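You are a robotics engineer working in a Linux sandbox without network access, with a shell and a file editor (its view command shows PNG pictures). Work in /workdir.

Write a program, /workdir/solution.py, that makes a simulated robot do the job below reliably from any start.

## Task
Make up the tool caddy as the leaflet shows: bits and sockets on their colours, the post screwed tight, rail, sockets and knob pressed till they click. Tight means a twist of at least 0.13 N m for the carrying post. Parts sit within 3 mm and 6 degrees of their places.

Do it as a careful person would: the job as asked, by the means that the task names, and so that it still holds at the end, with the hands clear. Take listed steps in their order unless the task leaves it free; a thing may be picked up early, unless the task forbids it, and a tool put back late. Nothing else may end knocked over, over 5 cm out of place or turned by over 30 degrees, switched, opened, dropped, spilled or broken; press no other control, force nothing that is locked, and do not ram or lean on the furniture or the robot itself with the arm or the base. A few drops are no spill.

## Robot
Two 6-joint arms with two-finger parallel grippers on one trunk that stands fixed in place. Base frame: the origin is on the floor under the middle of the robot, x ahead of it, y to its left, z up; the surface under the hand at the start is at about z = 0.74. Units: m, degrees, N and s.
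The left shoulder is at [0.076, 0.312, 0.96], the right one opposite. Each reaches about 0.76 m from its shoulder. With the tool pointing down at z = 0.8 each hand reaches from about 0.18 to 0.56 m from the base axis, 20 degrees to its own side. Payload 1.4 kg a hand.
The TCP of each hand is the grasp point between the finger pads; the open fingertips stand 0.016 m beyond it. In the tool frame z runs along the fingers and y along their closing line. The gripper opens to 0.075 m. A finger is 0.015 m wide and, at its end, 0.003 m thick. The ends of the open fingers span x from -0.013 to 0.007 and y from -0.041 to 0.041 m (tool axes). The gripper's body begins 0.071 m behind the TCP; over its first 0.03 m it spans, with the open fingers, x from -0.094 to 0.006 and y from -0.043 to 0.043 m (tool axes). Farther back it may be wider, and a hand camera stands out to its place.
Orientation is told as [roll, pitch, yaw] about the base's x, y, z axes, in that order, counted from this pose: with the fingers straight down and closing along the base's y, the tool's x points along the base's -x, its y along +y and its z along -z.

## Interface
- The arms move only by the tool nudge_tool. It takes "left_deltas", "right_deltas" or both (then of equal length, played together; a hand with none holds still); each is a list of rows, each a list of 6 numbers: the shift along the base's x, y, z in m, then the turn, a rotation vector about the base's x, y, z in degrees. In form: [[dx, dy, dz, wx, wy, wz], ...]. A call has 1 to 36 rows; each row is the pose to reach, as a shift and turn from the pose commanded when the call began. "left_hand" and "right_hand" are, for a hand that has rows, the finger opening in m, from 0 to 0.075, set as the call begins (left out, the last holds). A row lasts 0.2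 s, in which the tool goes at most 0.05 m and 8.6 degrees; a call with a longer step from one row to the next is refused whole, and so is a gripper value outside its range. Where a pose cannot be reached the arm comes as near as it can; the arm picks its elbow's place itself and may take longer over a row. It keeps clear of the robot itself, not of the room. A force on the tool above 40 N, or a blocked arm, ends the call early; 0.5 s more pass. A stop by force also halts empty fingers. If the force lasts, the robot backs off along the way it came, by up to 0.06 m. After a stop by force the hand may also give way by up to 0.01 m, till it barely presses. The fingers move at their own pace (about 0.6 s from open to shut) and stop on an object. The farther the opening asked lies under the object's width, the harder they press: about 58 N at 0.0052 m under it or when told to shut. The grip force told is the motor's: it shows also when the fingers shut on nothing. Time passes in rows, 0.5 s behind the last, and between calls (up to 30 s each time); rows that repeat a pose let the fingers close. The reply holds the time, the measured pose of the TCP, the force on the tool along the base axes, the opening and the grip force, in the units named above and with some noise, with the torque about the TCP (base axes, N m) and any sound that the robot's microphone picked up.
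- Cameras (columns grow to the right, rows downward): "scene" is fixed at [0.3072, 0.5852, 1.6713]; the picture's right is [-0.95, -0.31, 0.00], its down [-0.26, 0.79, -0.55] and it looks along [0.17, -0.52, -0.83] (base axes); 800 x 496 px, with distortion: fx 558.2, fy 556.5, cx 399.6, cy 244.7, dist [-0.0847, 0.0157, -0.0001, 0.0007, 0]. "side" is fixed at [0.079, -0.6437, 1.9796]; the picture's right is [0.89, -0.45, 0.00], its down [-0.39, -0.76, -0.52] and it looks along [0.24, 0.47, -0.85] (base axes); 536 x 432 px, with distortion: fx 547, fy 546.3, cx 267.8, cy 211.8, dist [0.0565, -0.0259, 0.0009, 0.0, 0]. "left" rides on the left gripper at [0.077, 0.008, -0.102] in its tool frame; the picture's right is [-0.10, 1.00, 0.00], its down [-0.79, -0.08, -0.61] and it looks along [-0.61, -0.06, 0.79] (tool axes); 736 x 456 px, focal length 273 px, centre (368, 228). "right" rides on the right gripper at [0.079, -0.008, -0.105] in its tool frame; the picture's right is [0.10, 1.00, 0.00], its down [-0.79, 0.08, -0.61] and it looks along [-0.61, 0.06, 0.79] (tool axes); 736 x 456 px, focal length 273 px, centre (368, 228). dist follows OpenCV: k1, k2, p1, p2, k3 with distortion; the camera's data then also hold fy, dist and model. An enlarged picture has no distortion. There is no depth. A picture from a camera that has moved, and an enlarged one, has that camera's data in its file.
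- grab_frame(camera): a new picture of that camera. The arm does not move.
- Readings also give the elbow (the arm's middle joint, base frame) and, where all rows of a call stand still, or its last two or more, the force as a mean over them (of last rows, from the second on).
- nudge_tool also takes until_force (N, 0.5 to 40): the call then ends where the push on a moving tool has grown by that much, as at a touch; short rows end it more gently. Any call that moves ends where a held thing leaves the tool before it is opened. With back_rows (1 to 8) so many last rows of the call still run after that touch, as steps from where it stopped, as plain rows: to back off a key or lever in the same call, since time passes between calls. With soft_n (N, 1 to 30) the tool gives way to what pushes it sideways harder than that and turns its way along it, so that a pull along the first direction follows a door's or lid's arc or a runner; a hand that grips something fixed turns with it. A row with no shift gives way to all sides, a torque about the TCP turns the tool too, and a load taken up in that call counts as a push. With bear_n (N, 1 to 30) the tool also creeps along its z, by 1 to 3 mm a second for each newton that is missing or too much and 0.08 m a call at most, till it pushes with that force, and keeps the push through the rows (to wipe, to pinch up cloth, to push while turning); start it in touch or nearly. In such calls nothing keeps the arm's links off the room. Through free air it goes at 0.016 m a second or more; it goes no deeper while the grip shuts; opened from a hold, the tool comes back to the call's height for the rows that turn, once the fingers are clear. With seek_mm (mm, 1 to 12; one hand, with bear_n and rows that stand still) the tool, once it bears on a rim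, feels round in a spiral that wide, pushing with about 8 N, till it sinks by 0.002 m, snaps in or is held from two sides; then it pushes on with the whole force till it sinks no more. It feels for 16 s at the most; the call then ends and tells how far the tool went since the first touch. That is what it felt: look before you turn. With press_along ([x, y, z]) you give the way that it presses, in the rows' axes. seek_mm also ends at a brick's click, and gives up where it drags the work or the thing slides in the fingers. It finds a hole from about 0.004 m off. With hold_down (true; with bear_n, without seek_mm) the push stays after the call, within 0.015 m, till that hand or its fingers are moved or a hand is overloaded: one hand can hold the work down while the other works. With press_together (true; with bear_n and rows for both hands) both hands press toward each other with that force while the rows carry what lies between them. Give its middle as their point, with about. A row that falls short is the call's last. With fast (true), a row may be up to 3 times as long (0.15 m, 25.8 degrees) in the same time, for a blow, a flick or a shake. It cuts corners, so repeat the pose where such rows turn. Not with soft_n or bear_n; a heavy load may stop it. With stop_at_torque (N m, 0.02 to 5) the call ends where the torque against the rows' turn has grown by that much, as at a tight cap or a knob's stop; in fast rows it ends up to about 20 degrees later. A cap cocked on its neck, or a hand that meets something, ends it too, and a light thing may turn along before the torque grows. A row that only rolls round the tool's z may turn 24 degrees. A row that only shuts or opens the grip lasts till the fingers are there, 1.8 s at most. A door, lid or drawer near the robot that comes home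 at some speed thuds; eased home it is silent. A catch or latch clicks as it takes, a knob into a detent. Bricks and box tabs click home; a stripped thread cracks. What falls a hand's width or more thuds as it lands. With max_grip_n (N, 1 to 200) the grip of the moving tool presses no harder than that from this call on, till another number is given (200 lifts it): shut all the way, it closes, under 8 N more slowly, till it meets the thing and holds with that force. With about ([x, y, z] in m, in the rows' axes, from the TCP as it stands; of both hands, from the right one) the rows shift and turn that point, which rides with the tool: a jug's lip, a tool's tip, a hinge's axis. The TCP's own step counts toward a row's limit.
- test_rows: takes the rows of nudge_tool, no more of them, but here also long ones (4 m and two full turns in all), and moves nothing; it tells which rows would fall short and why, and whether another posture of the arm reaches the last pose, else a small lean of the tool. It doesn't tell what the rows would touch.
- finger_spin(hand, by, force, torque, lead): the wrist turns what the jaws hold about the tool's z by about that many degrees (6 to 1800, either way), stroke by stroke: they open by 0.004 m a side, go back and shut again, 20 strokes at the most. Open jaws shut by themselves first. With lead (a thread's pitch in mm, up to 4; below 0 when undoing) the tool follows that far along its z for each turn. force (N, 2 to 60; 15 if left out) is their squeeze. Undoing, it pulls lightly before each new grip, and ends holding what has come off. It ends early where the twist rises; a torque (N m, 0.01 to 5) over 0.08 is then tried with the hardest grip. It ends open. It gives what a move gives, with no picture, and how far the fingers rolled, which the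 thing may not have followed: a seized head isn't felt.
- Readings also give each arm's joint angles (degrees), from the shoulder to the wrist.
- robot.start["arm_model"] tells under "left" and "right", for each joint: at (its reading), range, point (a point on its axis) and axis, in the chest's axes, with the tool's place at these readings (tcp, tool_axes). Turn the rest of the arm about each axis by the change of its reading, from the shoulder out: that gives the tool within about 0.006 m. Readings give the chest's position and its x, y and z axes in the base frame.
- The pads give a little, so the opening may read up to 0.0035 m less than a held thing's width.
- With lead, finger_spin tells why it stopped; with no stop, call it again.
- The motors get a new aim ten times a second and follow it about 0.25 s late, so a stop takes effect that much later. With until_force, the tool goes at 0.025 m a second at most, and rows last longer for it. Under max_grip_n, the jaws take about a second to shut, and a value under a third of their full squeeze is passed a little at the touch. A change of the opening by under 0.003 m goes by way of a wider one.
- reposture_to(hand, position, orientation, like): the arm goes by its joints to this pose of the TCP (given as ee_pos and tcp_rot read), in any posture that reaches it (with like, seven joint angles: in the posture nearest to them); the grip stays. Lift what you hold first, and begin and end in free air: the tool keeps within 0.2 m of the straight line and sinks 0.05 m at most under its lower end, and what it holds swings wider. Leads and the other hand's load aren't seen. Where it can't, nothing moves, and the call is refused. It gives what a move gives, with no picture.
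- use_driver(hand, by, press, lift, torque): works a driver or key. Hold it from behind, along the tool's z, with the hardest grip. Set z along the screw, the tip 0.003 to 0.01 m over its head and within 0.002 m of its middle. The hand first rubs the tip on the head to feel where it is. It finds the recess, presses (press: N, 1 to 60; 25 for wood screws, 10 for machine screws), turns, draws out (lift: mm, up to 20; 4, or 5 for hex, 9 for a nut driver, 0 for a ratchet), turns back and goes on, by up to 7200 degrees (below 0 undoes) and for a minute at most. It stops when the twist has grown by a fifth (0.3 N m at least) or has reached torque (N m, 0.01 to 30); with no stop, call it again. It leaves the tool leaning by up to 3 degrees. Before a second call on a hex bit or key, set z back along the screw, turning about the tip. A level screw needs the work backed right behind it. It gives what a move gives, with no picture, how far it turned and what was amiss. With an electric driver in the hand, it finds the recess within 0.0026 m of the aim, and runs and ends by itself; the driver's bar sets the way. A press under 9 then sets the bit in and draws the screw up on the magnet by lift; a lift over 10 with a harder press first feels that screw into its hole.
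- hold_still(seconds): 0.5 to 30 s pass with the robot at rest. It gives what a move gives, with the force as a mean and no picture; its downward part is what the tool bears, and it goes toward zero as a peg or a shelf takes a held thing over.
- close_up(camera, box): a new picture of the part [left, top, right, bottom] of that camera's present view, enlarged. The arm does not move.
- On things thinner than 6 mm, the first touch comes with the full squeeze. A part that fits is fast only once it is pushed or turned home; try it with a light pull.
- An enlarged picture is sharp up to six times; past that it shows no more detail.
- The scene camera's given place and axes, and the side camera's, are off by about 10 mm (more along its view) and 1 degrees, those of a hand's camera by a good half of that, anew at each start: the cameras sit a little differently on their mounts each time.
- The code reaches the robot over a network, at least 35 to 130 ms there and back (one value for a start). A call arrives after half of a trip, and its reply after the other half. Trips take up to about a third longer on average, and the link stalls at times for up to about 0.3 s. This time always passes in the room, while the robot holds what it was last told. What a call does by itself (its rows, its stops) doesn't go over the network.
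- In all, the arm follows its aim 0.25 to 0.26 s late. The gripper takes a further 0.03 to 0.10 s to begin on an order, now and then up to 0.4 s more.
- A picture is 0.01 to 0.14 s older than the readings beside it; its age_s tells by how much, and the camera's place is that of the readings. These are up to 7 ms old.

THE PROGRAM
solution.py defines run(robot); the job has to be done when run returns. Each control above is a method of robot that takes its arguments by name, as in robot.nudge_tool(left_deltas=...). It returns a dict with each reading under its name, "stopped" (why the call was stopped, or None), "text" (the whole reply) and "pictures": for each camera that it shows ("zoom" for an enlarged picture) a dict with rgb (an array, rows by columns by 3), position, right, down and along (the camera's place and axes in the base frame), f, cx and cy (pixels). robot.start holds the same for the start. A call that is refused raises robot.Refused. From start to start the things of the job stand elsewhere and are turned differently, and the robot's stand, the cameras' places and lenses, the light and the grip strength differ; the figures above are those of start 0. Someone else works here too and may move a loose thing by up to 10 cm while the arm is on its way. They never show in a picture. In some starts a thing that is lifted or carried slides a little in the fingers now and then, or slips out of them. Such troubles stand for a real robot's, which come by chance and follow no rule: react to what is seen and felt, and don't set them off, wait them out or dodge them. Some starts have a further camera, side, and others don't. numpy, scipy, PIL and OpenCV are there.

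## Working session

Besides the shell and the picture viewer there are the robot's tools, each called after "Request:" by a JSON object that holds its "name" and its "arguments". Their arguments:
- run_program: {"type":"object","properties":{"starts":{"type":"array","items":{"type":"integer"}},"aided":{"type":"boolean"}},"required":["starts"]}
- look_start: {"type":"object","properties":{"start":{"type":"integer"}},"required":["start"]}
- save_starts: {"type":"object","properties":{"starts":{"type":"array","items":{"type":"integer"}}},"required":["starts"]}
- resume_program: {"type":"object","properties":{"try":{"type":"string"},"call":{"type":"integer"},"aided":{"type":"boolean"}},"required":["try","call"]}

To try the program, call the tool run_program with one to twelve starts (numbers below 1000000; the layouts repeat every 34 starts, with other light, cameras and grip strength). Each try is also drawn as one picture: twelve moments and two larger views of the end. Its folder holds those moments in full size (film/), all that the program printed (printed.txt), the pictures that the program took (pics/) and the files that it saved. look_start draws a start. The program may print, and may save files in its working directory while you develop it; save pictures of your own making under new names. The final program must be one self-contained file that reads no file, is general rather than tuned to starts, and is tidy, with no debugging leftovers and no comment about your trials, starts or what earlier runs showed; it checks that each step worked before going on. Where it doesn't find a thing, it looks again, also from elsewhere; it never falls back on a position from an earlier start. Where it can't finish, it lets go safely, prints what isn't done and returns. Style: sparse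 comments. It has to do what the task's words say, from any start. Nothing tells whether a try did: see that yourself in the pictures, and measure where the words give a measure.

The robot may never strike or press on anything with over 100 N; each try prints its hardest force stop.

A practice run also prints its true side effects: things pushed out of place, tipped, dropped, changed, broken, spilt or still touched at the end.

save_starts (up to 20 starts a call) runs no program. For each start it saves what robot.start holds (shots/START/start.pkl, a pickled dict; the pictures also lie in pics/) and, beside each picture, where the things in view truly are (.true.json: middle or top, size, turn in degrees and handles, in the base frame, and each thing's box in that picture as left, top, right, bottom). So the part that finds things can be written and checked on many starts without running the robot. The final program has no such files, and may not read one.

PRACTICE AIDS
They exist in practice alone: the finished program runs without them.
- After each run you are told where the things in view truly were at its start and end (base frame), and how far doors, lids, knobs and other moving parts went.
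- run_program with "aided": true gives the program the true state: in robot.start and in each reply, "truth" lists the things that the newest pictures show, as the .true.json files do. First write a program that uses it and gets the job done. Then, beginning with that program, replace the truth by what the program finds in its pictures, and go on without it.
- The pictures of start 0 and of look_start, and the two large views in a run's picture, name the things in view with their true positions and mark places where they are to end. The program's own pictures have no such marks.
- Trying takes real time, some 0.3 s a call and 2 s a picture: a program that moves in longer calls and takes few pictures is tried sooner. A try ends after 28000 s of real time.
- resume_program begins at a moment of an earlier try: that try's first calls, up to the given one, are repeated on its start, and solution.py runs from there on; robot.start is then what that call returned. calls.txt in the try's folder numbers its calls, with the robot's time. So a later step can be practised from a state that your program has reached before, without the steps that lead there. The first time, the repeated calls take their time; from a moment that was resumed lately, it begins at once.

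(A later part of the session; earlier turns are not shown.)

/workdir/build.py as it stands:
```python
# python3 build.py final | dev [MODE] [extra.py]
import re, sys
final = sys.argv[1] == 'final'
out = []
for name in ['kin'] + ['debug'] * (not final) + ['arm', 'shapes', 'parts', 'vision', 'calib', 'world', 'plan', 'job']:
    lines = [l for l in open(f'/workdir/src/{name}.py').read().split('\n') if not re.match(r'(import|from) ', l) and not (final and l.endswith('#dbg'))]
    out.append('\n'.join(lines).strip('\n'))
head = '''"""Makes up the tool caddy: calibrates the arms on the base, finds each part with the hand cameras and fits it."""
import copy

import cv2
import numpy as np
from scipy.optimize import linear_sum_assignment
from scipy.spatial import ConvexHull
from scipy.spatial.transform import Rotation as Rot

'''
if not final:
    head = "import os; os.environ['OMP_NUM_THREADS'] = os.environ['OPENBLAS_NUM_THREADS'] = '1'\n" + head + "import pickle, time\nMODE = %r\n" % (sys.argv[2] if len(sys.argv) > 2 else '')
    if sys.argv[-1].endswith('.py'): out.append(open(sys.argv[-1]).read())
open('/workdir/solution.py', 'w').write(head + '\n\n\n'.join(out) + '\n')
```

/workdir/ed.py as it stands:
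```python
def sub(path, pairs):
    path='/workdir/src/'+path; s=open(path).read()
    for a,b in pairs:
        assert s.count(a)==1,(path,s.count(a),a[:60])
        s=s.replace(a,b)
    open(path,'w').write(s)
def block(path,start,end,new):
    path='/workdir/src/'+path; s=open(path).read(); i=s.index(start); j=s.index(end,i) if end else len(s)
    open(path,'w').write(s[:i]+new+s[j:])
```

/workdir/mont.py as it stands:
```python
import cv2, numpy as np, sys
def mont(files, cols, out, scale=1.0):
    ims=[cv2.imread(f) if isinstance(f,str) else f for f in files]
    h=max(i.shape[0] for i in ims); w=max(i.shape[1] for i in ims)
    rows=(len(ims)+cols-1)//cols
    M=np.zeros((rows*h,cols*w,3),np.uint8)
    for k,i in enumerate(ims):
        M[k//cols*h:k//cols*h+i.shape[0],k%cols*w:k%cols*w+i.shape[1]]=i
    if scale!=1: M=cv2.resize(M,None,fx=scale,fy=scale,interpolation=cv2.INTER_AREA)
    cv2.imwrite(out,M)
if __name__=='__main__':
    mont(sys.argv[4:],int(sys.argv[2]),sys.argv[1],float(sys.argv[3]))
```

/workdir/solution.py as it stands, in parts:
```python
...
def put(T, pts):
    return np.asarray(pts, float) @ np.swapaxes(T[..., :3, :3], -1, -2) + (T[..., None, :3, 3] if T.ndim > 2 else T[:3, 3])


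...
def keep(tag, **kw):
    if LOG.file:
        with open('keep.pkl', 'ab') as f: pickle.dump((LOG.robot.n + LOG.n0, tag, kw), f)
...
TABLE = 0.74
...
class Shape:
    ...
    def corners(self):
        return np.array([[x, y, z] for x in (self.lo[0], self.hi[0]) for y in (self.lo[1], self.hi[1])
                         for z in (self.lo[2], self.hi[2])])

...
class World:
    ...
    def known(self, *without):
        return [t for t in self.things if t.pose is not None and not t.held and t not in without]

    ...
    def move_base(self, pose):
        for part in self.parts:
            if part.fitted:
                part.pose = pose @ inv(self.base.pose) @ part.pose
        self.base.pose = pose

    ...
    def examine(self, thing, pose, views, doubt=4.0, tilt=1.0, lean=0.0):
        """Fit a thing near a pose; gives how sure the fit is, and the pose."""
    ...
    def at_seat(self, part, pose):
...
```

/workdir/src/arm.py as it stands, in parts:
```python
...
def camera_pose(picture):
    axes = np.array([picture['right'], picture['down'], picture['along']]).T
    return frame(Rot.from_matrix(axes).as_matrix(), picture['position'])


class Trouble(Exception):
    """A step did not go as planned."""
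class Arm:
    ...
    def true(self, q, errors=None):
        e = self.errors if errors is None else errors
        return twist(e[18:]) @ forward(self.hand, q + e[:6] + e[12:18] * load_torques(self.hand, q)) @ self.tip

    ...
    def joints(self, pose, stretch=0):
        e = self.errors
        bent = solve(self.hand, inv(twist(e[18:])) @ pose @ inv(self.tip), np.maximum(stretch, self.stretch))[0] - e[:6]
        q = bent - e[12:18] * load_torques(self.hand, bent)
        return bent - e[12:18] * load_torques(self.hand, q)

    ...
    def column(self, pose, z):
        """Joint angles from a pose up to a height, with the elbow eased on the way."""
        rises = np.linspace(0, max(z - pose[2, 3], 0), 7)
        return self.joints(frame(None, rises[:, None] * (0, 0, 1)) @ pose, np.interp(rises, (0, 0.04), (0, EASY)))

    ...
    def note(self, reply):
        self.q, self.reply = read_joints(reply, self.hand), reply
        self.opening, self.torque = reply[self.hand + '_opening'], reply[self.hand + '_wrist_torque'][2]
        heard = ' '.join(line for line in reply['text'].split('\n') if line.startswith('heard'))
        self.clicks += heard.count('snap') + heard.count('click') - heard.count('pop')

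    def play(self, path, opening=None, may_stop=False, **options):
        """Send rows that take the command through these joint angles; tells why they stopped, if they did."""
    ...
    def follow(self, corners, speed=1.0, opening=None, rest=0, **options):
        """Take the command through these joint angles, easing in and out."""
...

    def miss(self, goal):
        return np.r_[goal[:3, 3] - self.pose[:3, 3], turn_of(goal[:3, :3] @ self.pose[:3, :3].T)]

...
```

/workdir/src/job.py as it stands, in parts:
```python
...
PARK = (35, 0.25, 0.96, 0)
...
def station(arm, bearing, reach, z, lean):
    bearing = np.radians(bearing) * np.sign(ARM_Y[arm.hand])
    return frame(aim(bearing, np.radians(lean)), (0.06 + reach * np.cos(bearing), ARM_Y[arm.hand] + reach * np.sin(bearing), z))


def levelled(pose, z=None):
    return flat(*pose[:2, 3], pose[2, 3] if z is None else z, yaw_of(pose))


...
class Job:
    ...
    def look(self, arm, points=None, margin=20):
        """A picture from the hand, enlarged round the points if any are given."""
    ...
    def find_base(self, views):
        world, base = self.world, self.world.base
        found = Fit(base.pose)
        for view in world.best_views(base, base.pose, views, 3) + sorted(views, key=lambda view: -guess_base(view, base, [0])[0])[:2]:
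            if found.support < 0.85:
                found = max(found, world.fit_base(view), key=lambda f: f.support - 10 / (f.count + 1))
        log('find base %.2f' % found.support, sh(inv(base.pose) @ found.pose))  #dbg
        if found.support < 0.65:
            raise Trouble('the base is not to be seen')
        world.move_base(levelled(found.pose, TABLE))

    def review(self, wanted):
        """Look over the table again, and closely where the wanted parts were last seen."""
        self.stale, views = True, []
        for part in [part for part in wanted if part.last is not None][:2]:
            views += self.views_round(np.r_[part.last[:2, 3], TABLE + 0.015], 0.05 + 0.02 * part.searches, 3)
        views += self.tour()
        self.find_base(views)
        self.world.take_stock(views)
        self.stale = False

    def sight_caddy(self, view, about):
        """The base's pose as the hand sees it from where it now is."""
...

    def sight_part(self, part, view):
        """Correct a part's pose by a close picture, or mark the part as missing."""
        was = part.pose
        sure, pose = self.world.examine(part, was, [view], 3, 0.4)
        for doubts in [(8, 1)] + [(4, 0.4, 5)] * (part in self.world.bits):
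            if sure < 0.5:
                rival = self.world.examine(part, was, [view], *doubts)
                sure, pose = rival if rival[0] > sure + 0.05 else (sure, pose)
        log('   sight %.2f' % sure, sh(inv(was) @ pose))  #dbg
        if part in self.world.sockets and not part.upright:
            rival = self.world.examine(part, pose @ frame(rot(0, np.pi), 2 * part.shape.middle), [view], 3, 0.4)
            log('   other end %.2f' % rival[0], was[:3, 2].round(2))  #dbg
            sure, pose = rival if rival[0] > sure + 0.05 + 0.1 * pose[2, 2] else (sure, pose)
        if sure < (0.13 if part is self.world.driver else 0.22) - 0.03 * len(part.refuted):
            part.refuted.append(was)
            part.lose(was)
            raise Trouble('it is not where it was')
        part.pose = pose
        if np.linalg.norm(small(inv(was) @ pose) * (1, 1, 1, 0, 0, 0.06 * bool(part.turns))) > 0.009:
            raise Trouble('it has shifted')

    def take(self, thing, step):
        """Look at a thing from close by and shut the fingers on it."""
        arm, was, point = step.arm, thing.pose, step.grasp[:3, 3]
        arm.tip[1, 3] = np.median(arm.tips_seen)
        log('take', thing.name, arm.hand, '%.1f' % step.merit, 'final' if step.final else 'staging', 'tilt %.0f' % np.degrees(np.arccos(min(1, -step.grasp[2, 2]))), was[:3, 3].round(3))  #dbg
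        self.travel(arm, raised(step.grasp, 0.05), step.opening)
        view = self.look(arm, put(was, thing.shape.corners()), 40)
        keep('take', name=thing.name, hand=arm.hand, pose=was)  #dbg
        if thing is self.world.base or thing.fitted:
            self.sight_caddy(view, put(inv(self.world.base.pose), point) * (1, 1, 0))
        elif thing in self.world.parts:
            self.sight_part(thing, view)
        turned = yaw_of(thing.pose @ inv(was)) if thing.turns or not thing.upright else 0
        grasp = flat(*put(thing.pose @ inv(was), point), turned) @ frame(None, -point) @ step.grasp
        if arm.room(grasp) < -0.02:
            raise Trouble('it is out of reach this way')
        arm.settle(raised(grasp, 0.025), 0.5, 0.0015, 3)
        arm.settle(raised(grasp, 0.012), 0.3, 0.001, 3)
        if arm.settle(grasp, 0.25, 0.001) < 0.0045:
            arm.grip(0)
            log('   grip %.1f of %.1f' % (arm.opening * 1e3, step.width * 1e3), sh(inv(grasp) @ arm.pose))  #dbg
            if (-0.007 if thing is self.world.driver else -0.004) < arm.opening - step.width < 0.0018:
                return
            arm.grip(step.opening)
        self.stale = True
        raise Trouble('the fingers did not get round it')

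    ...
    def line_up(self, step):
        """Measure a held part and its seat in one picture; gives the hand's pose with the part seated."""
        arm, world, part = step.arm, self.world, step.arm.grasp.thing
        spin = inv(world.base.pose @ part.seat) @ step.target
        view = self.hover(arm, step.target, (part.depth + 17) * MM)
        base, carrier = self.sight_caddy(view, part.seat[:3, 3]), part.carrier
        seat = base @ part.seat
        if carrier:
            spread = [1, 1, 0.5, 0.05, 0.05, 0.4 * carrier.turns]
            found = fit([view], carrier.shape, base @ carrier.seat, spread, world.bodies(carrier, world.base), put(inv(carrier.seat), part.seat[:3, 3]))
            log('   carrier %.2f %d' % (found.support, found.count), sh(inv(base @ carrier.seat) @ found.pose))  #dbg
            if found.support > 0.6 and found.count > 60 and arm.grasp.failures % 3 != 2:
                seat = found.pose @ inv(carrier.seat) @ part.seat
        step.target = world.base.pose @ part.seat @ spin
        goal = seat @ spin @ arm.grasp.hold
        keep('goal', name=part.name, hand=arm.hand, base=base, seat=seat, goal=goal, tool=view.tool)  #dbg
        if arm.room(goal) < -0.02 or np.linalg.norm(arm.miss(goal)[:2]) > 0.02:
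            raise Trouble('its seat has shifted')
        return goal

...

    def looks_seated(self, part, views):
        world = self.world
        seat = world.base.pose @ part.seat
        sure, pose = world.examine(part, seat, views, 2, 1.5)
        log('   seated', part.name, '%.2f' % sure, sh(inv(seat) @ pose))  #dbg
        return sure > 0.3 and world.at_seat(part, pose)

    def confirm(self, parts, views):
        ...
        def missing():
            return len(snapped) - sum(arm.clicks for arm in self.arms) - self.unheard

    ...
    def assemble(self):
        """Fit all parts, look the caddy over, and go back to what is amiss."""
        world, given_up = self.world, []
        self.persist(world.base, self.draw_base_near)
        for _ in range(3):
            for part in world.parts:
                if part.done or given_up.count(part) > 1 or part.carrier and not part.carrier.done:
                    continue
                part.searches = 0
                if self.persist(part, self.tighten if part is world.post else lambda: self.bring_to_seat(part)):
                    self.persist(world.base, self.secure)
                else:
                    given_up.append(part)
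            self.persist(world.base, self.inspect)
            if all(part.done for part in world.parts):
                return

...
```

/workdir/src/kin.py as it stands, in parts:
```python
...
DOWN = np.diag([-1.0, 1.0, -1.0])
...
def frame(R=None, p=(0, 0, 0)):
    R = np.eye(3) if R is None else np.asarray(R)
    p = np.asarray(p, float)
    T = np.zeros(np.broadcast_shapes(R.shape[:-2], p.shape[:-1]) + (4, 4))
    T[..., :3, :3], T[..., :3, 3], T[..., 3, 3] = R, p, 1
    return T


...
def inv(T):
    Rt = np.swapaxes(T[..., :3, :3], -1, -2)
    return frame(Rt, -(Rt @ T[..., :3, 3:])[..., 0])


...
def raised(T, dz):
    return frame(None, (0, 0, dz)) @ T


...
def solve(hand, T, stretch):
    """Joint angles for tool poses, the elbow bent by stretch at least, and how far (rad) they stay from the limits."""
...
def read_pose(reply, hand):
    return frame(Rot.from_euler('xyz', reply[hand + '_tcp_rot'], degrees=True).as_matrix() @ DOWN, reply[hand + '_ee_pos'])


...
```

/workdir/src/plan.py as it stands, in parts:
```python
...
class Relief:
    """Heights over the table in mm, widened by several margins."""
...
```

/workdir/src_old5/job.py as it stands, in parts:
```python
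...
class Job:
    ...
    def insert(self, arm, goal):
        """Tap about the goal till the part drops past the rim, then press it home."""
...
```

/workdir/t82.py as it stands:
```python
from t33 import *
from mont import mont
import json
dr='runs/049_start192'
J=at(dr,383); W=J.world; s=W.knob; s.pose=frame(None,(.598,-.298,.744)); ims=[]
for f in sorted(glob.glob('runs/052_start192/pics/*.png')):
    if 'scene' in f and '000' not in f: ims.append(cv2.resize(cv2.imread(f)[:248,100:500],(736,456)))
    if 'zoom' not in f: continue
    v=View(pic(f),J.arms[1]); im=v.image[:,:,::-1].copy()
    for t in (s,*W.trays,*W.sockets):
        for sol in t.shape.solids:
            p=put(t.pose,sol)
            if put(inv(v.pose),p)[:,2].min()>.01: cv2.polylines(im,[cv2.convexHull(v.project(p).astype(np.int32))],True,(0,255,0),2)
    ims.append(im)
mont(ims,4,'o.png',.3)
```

Request:
{"name": "run_program", "arguments": {"starts": [192], "aided": true}}

```text
start 192: the program ran to its end; ended at 53 s after 25 calls; force stops 0; side effects: none; picture: runs/052_start192/film.png
truly, at the start (base frame, m): caddy base middle [0.506, 0.035, 0.757], turned -91.0 degrees; bit holder middle [0.58, 0.335, 0.754], turned -89.0 degrees; red ringed bit middle [0.466, 0.29, 0.769], turned -89.0 degrees; orange ringed bit middle [0.51, 0.327, 0.769], turned -89.0 degrees; yellow ringed bit middle [0.464, 0.398, 0.769], turned -89.0 degrees; green ringed bit middle [0.509, 0.363, 0.769], turned -89.0 degrees; blue ringed bit middle [0.511, 0.291, 0.769], turned -89.0 degrees; purple ringed bit middle [0.465, 0.362, 0.769], turned -89.0 degrees; white ringed bit middle [0.509, 0.399, 0.769], turned -89.0 degrees; black ringed bit middle [0.465, 0.326, 0.769],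 turned -89.0 degrees; pocket level middle [0.349, 0.302, 0.751], turned 126.0 degrees; bit driver middle [0.588, -0.423, 0.753], turned -101.0 degrees; socket rail middle [0.521, -0.16, 0.753], turned 0.0 degrees; red ringed socket middle [0.635, -0.194, 0.758], turned 92.0 degrees; orange ringed socket middle [0.419, -0.312, 0.758], turned 110.0 degrees; yellow ringed socket middle [0.516, -0.293, 0.758], turned -116.0 degrees
truly, at the end (base frame, m): caddy base middle [0.506, 0.035, 0.757], turned -91.0 degrees; bit holder middle [0.58, 0.335, 0.754], turned -89.0 degrees; red ringed bit middle [0.466, 0.29, 0.769], turned -89.0 degrees; orange ringed bit middle [0.51, 0.327, 0.769], turned -89.0 degrees; yellow ringed bit middle [0.464, 0.398, 0.769], turned -89.0 degrees; green ringed bit middle [0.509, 0.363, 0.769], turned -89.0 degrees; blue ringed bit middle [0.511, 0.291, 0.769], turned -89.0 degrees; purple ringed bit middle [0.465, 0.362, 0.769], turned -89.0 degrees; white ringed bit middle [0.509, 0.399, 0.769], turned -89.0 degrees; black ringed bit middle [0.465, 0.326, 0.769], turned -89.0 degrees; pocket level middle [0.349, 0.302, 0.751], turned 126.0 degrees; bit driver middle [0.588, -0.423, 0.753], turned -101.0 degrees; socket rail middle [0.521, -0.16, 0.753], turned 0.0 degrees; red ringed socket middle [0.635, -0.194, 0.758], turned 92.0 degrees; orange ringed socket middle [0.419, -0.312, 0.758], turned 110.0 degrees; yellow ringed socket middle [0.516, -0.293, 0.758], turned -116.0 degrees
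(2, 1.8, 1, 0.05) 5.0 [-0.2 62.  43.9 53.6 19.5 59.7] [-6.7, 0.5, 0.0]
(4, 1.8, 1, 0.05) 11.8 [-0.6 63.1 44.1 53.6 19.6 59.9] [-2.0, 0.5, -1.3]
(2, 1.0, 1, 0.05) 18.9 [-0.2 63.9 43.1 54.5 19.7 59.7] [-6.0, -0.9, -1.4]
(4, 1.0, 1, 0.05) 26.7 [-0.3 65.3 39.7 56.4 19.6 59.5] [-1.8, 0.4, -0.5]
(2, 1.8, 6, 0.05) 33.4 [-0.1 63.4 41.1 55.6 19.4 59.6] [-7.2, 0.0, -0.2]
(2, 1.8, 1, None) 39.2 [-0.3 64.1 40.9 54.4 19.8 60. ] [-7.4, 0.5, -1.0]
(2, 1.02, 1, 0.05) 46.2 [-0.1 64.  42.4 55.1 19.8 59.8] [-6.2, -0.4, -1.3]
hold 52.7 [ 0.  63.3 42.1 55.4 19.6 59.4] [-5.9, -0.2, 0.0]
```

```bash
cd /workdir; python3 t82.py
```

```text
(no output)
```

View /workdir/o.png

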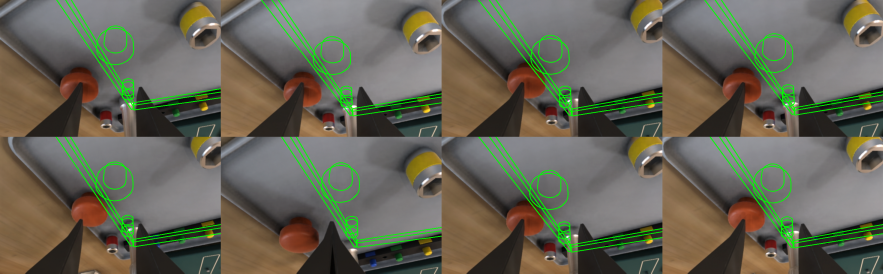

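```bash
cd /workdir; cat > x25.py <<'E'
def run(robot):
    job = Job(robot); arm = job.arms[1]
    goal = np.radians([0, 65, 40, 56, 20, 60])
    def shot(tag):
        p = robot.close_up(camera='right', box=[168, 40, 568, 288])['pictures']['zoom']
        print(tag, arm.reply['clock'], np.degrees(solve('right', camera_pose(p) @ inv(arm.mount), 0)[0]).round(1), arm.reply['right_wrist_force'])
    def come(g=goal, speed=1.8):
        arm.follow([arm.joints(station(arm, *PARK))], 1.5, 0)
        arm.follow([g], speed, .05, 1)
    come(); robot.grab_frame(camera='scene'); shot('at once')
    for k in range(3):
        arm.play(arm.order[None]); shot('row')
    robot.grab_frame(camera='scene')
    come(); arm.note(robot.hold_still(seconds=0.5)); shot('hold_still')
    come(arm.joints(raised(arm.true(goal), .015))); arm.follow([goal], .7, rest=1); shot('down')
    come(goal, 0.6); shot('slow')
    come(goal, 0.8); shot('0.8')
    come(arm.column(arm.true(goal), .89)[-1]); shot('up'); arm.follow([goal], .7, rest=1); shot('down')
E
python3 build.py dev '' x25.py; sed -i 's/052_/053_/; s/\[:248,100:500\]/[:186,130:430]/; s/,.3)/,.4)/' t82.py
```

```text
(no output)
```

Request:
{"name": "run_program", "arguments": {"starts": [192], "aided": true}}

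```text
start 192: the program ran to its end; ended at 50 s after 30 calls; force stops 0; side effects: none; picture: runs/053_start192/film.png
truly, at the start (base frame, m): caddy base middle [0.506, 0.035, 0.757], turned -91.0 degrees; bit holder middle [0.58, 0.335, 0.754], turned -89.0 degrees; red ringed bit middle [0.466, 0.29, 0.769], turned -89.0 degrees; orange ringed bit middle [0.51, 0.327, 0.769], turned -89.0 degrees; yellow ringed bit middle [0.464, 0.398, 0.769], turned -89.0 degrees; green ringed bit middle [0.509, 0.363, 0.769], turned -89.0 degrees; blue ringed bit middle [0.511, 0.291, 0.769], turned -89.0 degrees; purple ringed bit middle [0.465, 0.362, 0.769], turned -89.0 degrees; white ringed bit middle [0.509, 0.399, 0.769], turned -89.0 degrees; black ringed bit middle [0.465, 0.326, 0.769], turned -89.0 degrees; pocket level middle [0.349, 0.302, 0.751], turned 126.0 degrees; bit driver middle [0.588, -0.423, 0.753], turned -101.0 degrees; socket rail middle [0.521, -0.16, 0.753], turned 0.0 degrees; red ringed socket middle [0.635, -0.194, 0.758], turned 92.0 degrees; orange ringed socket middle [0.419, -0.312, 0.758], turned 110.0 degrees; yellow ringed socket middle [0.516, -0.293, 0.758], turned -116.0 degrees
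truly, at the end (base frame, m): caddy base middle [0.506, 0.035, 0.757], turned -91.0 degrees; bit holder middle [0.58, 0.335, 0.754], turned -89.0 degrees; red ringed bit middle [0.466, 0.29, 0.769], turned -89.0 degrees; orange ringed bit middle [0.51, 0.327, 0.769], turned -89.0 degrees; yellow ringed bit middle [0.464, 0.398, 0.769], turned -89.0 degrees; green ringed bit middle [0.509, 0.363, 0.769], turned -89.0 degrees; blue ringed bit middle [0.511, 0.291, 0.769], turned -89.0 degrees; purple ringed bit middle [0.465, 0.362, 0.769], turned -89.0 degrees; white ringed bit middle [0.509, 0.399, 0.769], turned -89.0 degrees; black ringed bit middle [0.465, 0.326, 0.769], turned -89.0 degrees; pocket level middle [0.349, 0.302, 0.751], turned 126.0 degrees; bit driver middle [0.588, -0.423, 0.753], turned -101.0 degrees; socket rail middle [0.521, -0.16, 0.753], turned 0.0 degrees; red ringed socket middle [0.635, -0.194, 0.758], turned 92.0 degrees; orange ringed socket middle [0.419, -0.312, 0.758], turned 110.0 degrees; yellow ringed socket middle [0.516, -0.293, 0.758], turned -116.0 degrees
at once 5.5 [-0.6 63.2 41.7 55.1 19.6 59.9] [-7.3, 0.3, 0.0]
row 6.3 [-0.6 63.2 41.7 55.5 19.6 59.9] [-8.2, 0.3, -0.4]
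row 7.2 [-0.6 63.2 41.2 55.5 19.7 59.9] [-7.5, 1.1, -0.7]
row 8.0 [-0.6 63.2 41.2 55.5 19.7 59.9] [-6.5, -0.4, 0.2]
hold_still 15.7 [-0.2 64.2 42.  55.  19.3 59.7] [-7.3, 0.3, -0.5]
down 23.5 [-0.2 64.9 41.1 56.4 19.8 59.9] [-3.9, 0.2, -0.9]
slow 33.2 [-0.2 64.6 41.  55.9 19.9 59.9] [-4.8, 0.0, -0.7]
0.8 41.8 [-0.3 63.9 42.4 55.  20.  59.8] [-7.6, -0.3, -0.7]
up 48.4 [-0.2 57.  42.  62.2 19.7 59.6] [-5.3, 0.1, -1.7]
down 50.4 [-0.  65.6 39.4 56.7 19.8 59.7] [0.4, -0.5, -0.3]
```

```bash
cd /workdir; python3 t82.py
```

```text
(no output)
```

View /workdir/o.png

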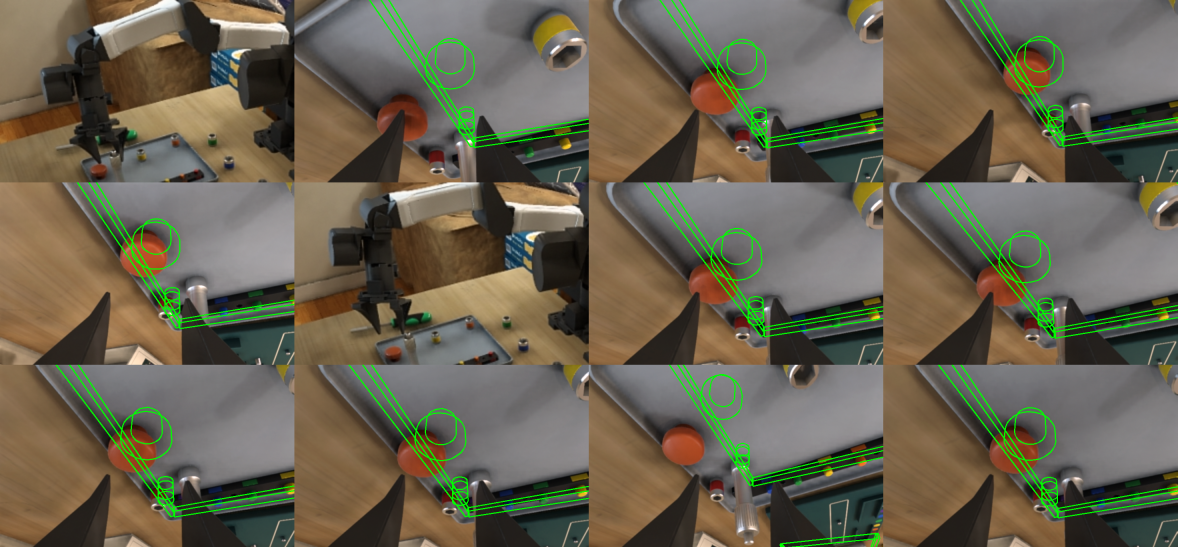

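```bash
cd /workdir; python3 - <<'E'
from ed import *
sub('arm.py',[('''    def miss(self, goal):''','''    def wait(self, seconds):
        self.play(np.tile(self.order, (int(seconds / 0.2), 1)))

    def miss(self, goal):''')])
sub('job.py',[('''            arm.play(arm.order[None])
''','''            arm.wait(0.2)
'''),
('''    def sight_part(self, part, view):
        """Correct a part's pose by a close picture, or mark the part as missing."""
        was = part.pose
        sure, pose = self.world.examine(part, was, [view], 3, 0.4)
''','''    def sight_part(self, part, arm):
        """Correct a part's pose by a close picture, or mark the part as missing."""
        was = part.pose
        for again in (False, True):
            if again:
                # A stretched arm can trail its readings for a moment.
                arm.wait(2)
            view = self.look(arm, put(was, part.shape.corners()), 40)
            sure, pose = self.world.examine(part, was, [view], 3, 0.4)
            if sure > 0.3 and np.linalg.norm((pose - was)[:3, 3]) < 0.005:
                break
'''),
('''        view = self.look(arm, put(was, thing.shape.corners()), 40)
        keep('take',''','''        keep('take','''),
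('''            self.sight_caddy(view, put(inv(self.world.base.pose), point) * (1, 1, 0))
''','''            view = self.look(arm, put(was, thing.shape.corners()), 40)
            self.sight_caddy(view, put(inv(self.world.base.pose), point) * (1, 1, 0))
'''),
('self.sight_part(thing, view)','self.sight_part(thing, arm)'),
('''            raise Trouble('the base is not to be seen')
        world.move_base(levelled(found.pose, TABLE))
''','''            raise Trouble('the base is not to be seen')
        world.move_base(levelled(found.pose, TABLE))
        return found.pose
'''),
('''        self.sight_caddy(view, part.seat[:3, 3])
        if not self.looks_seated(part, [view]) and not part.fast:''','''        base = self.sight_caddy(view, part.seat[:3, 3])
        if not self.looks_seated(part, [view], base) and not part.fast:'''),
('''    def looks_seated(self, part, views):
        world = self.world
        seat = world.base.pose @ part.seat
''','''    def looks_seated(self, part, views, base):
        """Base is the base's pose as these views show it."""
        world = self.world
        seat = world.base.pose @ part.seat
'''),
('''        return sure > 0.3 and world.at_seat(part, pose)
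''','''        return sure > 0.3 and any(world.at_seat(part, raised(pose, z)) for z in (0, (seat - base @ part.seat)[2, 3]))
'''),
('''        self.find_base(views)
        for part in parts:
            if not self.looks_seated(part, views):''','''        base = self.find_base(views)
        for part in parts:
            if not self.looks_seated(part, views, base):'''),
('''                part.searches = 0
                if self.persist''','''                part.searches, part.refuted = 0, []
                if self.persist'''),
])
E
python3 build.py dev; timeout 200 python3 t58.py 2>&1 | tail -2; python3 build.py final; python3 -c "import solution"; wc solution.py; grep -n "dbg\|MODE\|log(\|keep(\|checkpoint\|pickle\|Rec(\|LOG\|open(\| sh(" solution.py; python3 -m pyflakes solution.py 2>&1 | head; grep -n "#" solution.py | cut -c1-170
```

```text
  take knob r-1.8/29 [0.    0.    0.031]
 -> True 1s
  2441  15848 124089 solution.py
596:    return np.stack([(2 * r - g - b) * 0.41, (g - b) * 0.71, 0.22 * np.log(total)], -1)
625:    return np.exp(0.9 * (np.log(TABLE_TONE) - np.log(pixels + 2.0).mean(0)))
837:    return np.exp(np.log((hits + 0.3) / (seen + 1) + 0.05).mean(1)) - 0.05
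848:        tone = np.log(view.image.astype(np.float32) + 25)
1306:        for i, k in zip(*linear_sum_assignment(-np.log(merit + 0.05))):
python3.13: No module named pyflakes
146:# The stages in which the speed changes, row by row; a stretched arm needs more of them so as not to swing.
148:# The corners of the hand's camera and body that come nearest to the robot's stand.
151:# An arm's errors: joint offsets, twist of the camera's mount, joint sag under load, twist of the trunk.
184:        # Where the fingers are seen to meet, along their closing line.
328:# Each paint: a typical colour, then its range of hue, saturation and value.
1192:            # Between dark fingers its width tells little about how far ahead it is.
1346:# Lean, and how far short of the middle the fingers grip, for what is almost out of reach.
1701:# Stations of a hand: bearing (outwards from straight ahead), reach, height and lean.
1733:        # The fingers square the part up and centre it as they shut.
2016:                # A stretched arm can trail its readings for a moment.
2137:        # The fingers give a little before the base follows.
```

```bash
cd /workdir; python3 - <<'E'
import ast,collections,builtins,re
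src=open('solution.py').read(); t=ast.parse(src)
words=collections.Counter(re.findall(r'\w+',src))
defs=[n.name for n in ast.walk(t) if isinstance(n,(ast.FunctionDef,ast.ClassDef))]
tops=[x.id for n in t.body if isinstance(n,ast.Assign) for tg in n.targets for x in ast.walk(tg) if isinstance(x,ast.Name)]
print('unused',[d for d in defs+tops if words[d]<2])
print('dup',[k for k,v in collections.Counter([n.name for n in t.body if hasattr(n,'name')]+tops).items() if v>1])
G=set(tops)|{n.name for n in t.body if hasattr(n,'name')}|set(dir(builtins))|{'np','cv2','copy','Rot','ConvexHull','linear_sum_assignment'}
for f in [n for n in t.body if isinstance(n,ast.FunctionDef)]+[m for c in t.body if isinstance(c,ast.ClassDef) for m in c.body if isinstance(m,ast.FunctionDef)]:
    st={x.id for x in ast.walk(f) if isinstance(x,ast.Name) and isinstance(x.ctx,ast.Store)}|{x.arg for x in ast.walk(f) if isinstance(x,ast.arg)}|{x.name for x in ast.walk(f) if isinstance(x,(ast.FunctionDef,ast.ExceptHandler)) and x is not f}
    ld={x.id for x in ast.walk(f) if isinstance(x,ast.Name) and isinstance(x.ctx,ast.Load)}
    if ld-st-G: print('undefined',f.name,ld-st-G)
    if st-ld-{'_','self',None}: print('unused local',f.name,st-ld-{'_','self',None})
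A=collections.Counter((x.attr,type(x.ctx).__name__) for x in ast.walk(t) if isinstance(x,ast.Attribute))
print('attrs',[a for a,c in A if c=='Store' and (a,'Load') not in A])
print(max(map(len,src.split('\n'))), sum(len(l)>140 for l in src.split('\n')))
E
grep -n "print(" solution.py; df -h . | tail -1
```

```text
unused ['read_pose', 'run']
dup ['DRAWS']
unused local plan_drag {'whole'}
attrs []
158 14
266:            print(refusal)
1464:def footprint(thing):
1478:    points, found = footprint(thing), []
1524:        merit[(slice(None), *k)] -= 4 * (bare.gaps(held, footprint(thing), 4)[0] < -3) * (k[1] > 0)
1580:    points, holds = put(part.pose, footprint(part)), Holds(part)
1594:    holder, load, ways = world.holder, put(part.pose, footprint(part)), []
1599:    holds, picks, points, relief = Holds(holder), Holds(part), footprint(holder), Relief(world.known(holder, part))
1661:    local = [put(inv(base.pose), put(part.pose, footprint(part)))[:, :2] for part in loose]
1689:        x, y, _ = put(inv(tray.pose), put(part.pose, footprint(part))).T
1692:        if 0.124 < x.min() < 0.16 and abs(y).min() < 0.1 and not Relief(world.known(*riders)).under(put(target, footprint(tray)), 2).any():
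1889:            points = np.concatenate([points, put(inv(grasp.hold), footprint(grasp.thing))])
1918:                print('A view is left out:', trouble)
2383:                print(f'{thing.name}: {trouble}')
2387:                print(f'{thing.name}: {reason}')
2422:                    print(trouble)
2429:            print(trouble)
2438:        print('Stopping:', reason)
2441:    print('Not done: ' + ', '.join(undone) if undone else 'The caddy is made up.')
/dev/vda        252G  5.0G   77G   7% /
```

```bash
cd /workdir; grep -n DRAWS src/*.py; grep -n "read_pose" src/*.py *.py | head -20; grep -n "whole" src/plan.py
```

```text
src/vision.py:195:DRAWS = np.random.default_rng(0).normal(size=(24, 6))
src/vision.py:196:DRAWS[0] = 0
src/vision.py:202:    steps, swing = DRAWS[:starts] * doubt, np.linalg.norm(J * doubt, axis=1)
src/kin.py:122:def read_pose(reply, hand):
ana.py:8:    L=load(d); C=read_pose(L[0][3],h); last=solve(h,C)[0]
cal0.py:59:            out.append(dict(n=n,h=h,p={k:p[k] for k in('f','cx','cy')},C=C,Cb=Cb,ok=ok,m=m,nn=nn,q=read_joints(rd,h),T=read_pose(rd,h),v=v,rms=rms,F=rd[h+'_mean force']))
cal4.py:26:    elif 'left_opening' in r: op={h:r[h+'_opening'] for h in ARM_Y}; oth={h:true_tool(h,read_pose(r,h)@CAL[h][0]) for h in ARM_Y}
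solution.py:128:def read_pose(reply, hand):
322:    fixed, whole = Relief(world.known(base, *world.parts)), Relief(world.known(base))
```

```bash
cd /workdir; sed -n 112,132p src/kin.py; sed -n 316,350p src/plan.py
```

```text
    q = np.stack([a1, a2, a3, pitch + np.pi - a2 - a3, a5, a6], -1)
    room = np.minimum(q - Q_LO, Q_HI - q).min(-1)
    return np.clip(q, Q_LO, Q_HI), np.minimum(room, np.where(e > stretch + 1e-6, e - stretch, 3 * (np.cos(stretch) - c)))


def jacobian(hand, q):
    T, moved = forward(hand, q), forward(hand, q + 1e-6 * np.eye(6))
    return np.c_[moved[:, :3, 3] - T[:3, 3], turn_of(moved[:, :3, :3] @ T[:3, :3].T)].T / 1e-6


def read_pose(reply, hand):
    return frame(Rot.from_euler('xyz', reply[hand + '_tcp_rot'], degrees=True).as_matrix() @ DOWN, reply[hand + '_ee_pos'])


def read_joints(reply, hand):
    j = np.radians(reply[hand + '_joint angles'])
    s = 1 if hand == 'right' else -1
    q = np.array([s * j[0], j[1], j[3], j[4], s * (np.pi / 2 - j[5]), -s * j[6]])
    J = jacobian(hand, q)[:3]
    return q + J.T @ np.linalg.solve(J @ J.T + 0.02 * np.eye(3), reply[hand + '_ee_pos'] - forward(hand, q)[:3, 3])

        far = reach(put(poses, part.seat[None, :3, 3])[:, 0])
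        if part in world.bits and part.pose is not None:
            far = np.maximum(far, reach(part.middle)[:, None])
        cost += 60 * np.maximum(far.min(0) - 0.56, 0) ** 2 / 0.1
    rim = skin([np.array([(x, y, z) for x in (-0.125, 0.125) for y in (-0.098, 0.098) for z in (0, MM)])], 8)
    cost += 100 * (put(poses, rim)[..., 0].min(1) < 0.215)
    fixed, whole = Relief(world.known(base, *world.parts)), Relief(world.known(base))
    holds, options = Holds(base), []
    first = holds.rate(arms, base.pose, 0.012, Relief(world.known())).max(-1)
    loose = [part for part in world.known() if part in world.parts and not part.fitted]
    local = [put(inv(base.pose), put(part.pose, footprint(part)))[:, :2] for part in loose]
    for k in np.argsort(cost)[:150]:
        if not moved[k]:
            options.append((cost[k], k, []))
            continue
        swept = put(between(base.pose, poses[k], 12), rim)
        if fixed.under(swept, 2).any():
            continue
        cost[k] += 3 * fixed.under(swept, 8).any(1).mean()
        way = put(inv(base.pose), poses[k, :3, 3])[:2] * np.linspace(0, 1, 12)[:, None, None]
        near = [(abs(p - way) - (0.125, 0.098)).max(-1).min(1) for p in local]
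        blocking = [part for part, gap in zip(loose, near) if gap.min() < min(0.012, gap[0] - 0.002)]
        options.append((cost[k] + 1.5 * len(blocking), k, blocking))
    for _, k, blocking in sorted(options, key=lambda o: o[0])[:10]:
        if not moved[k]:
            return None, []
        total = first + np.array([np.where(arm.room(holds.at(poses[k])[:, 0]) > 0.05, 0, NO) for arm in arms])
        total -= 8 * abs(np.cross(put(base.pose, holds.poses[:, :3, 3]) - base.pose[:3, 3], shifts[k])[:, 2]) / np.linalg.norm(shifts[k])
        a, h = np.unravel_index(total.argmax(), total.shape)
        if total[a, h] > NO / 2:
            return Step(total[a, h], arms[a], base.pose @ holds.poses[h], holds.widths[h] + 0.012, holds.poses[h], holds.widths[h],
                        poses[k], False), blocking
    return None, []
```

```bash
cd /workdir; cat > /tmp/fix.py <<'EOF'
import sys; sys.path.insert(0,'/workdir')
from ed import *
rp = '''def read_pose(reply, hand):
    return frame(Rot.from_euler('xyz', reply[hand + '_tcp_rot'], degrees=True).as_matrix() @ DOWN, reply[hand + '_ee_pos'])


'''
sub('kin.py', [(rp, '')])
sub('plan.py', [("    fixed, whole = Relief(world.known(base, *world.parts)), Relief(world.known(base))", "    fixed = Relief(world.known(base, *world.parts))")])
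open('/workdir/src/debug.py','a').write('\n\n'+rp)
EOF
python3 /tmp/fix.py; python3 build.py final; python3 -c "import solution; print('ok')"; wc solution.py; grep -n "dbg\|open(\|truth\|np.save\|pickle" solution.py | head
```

```text
ok
  2437  15832 123901 solution.py
```

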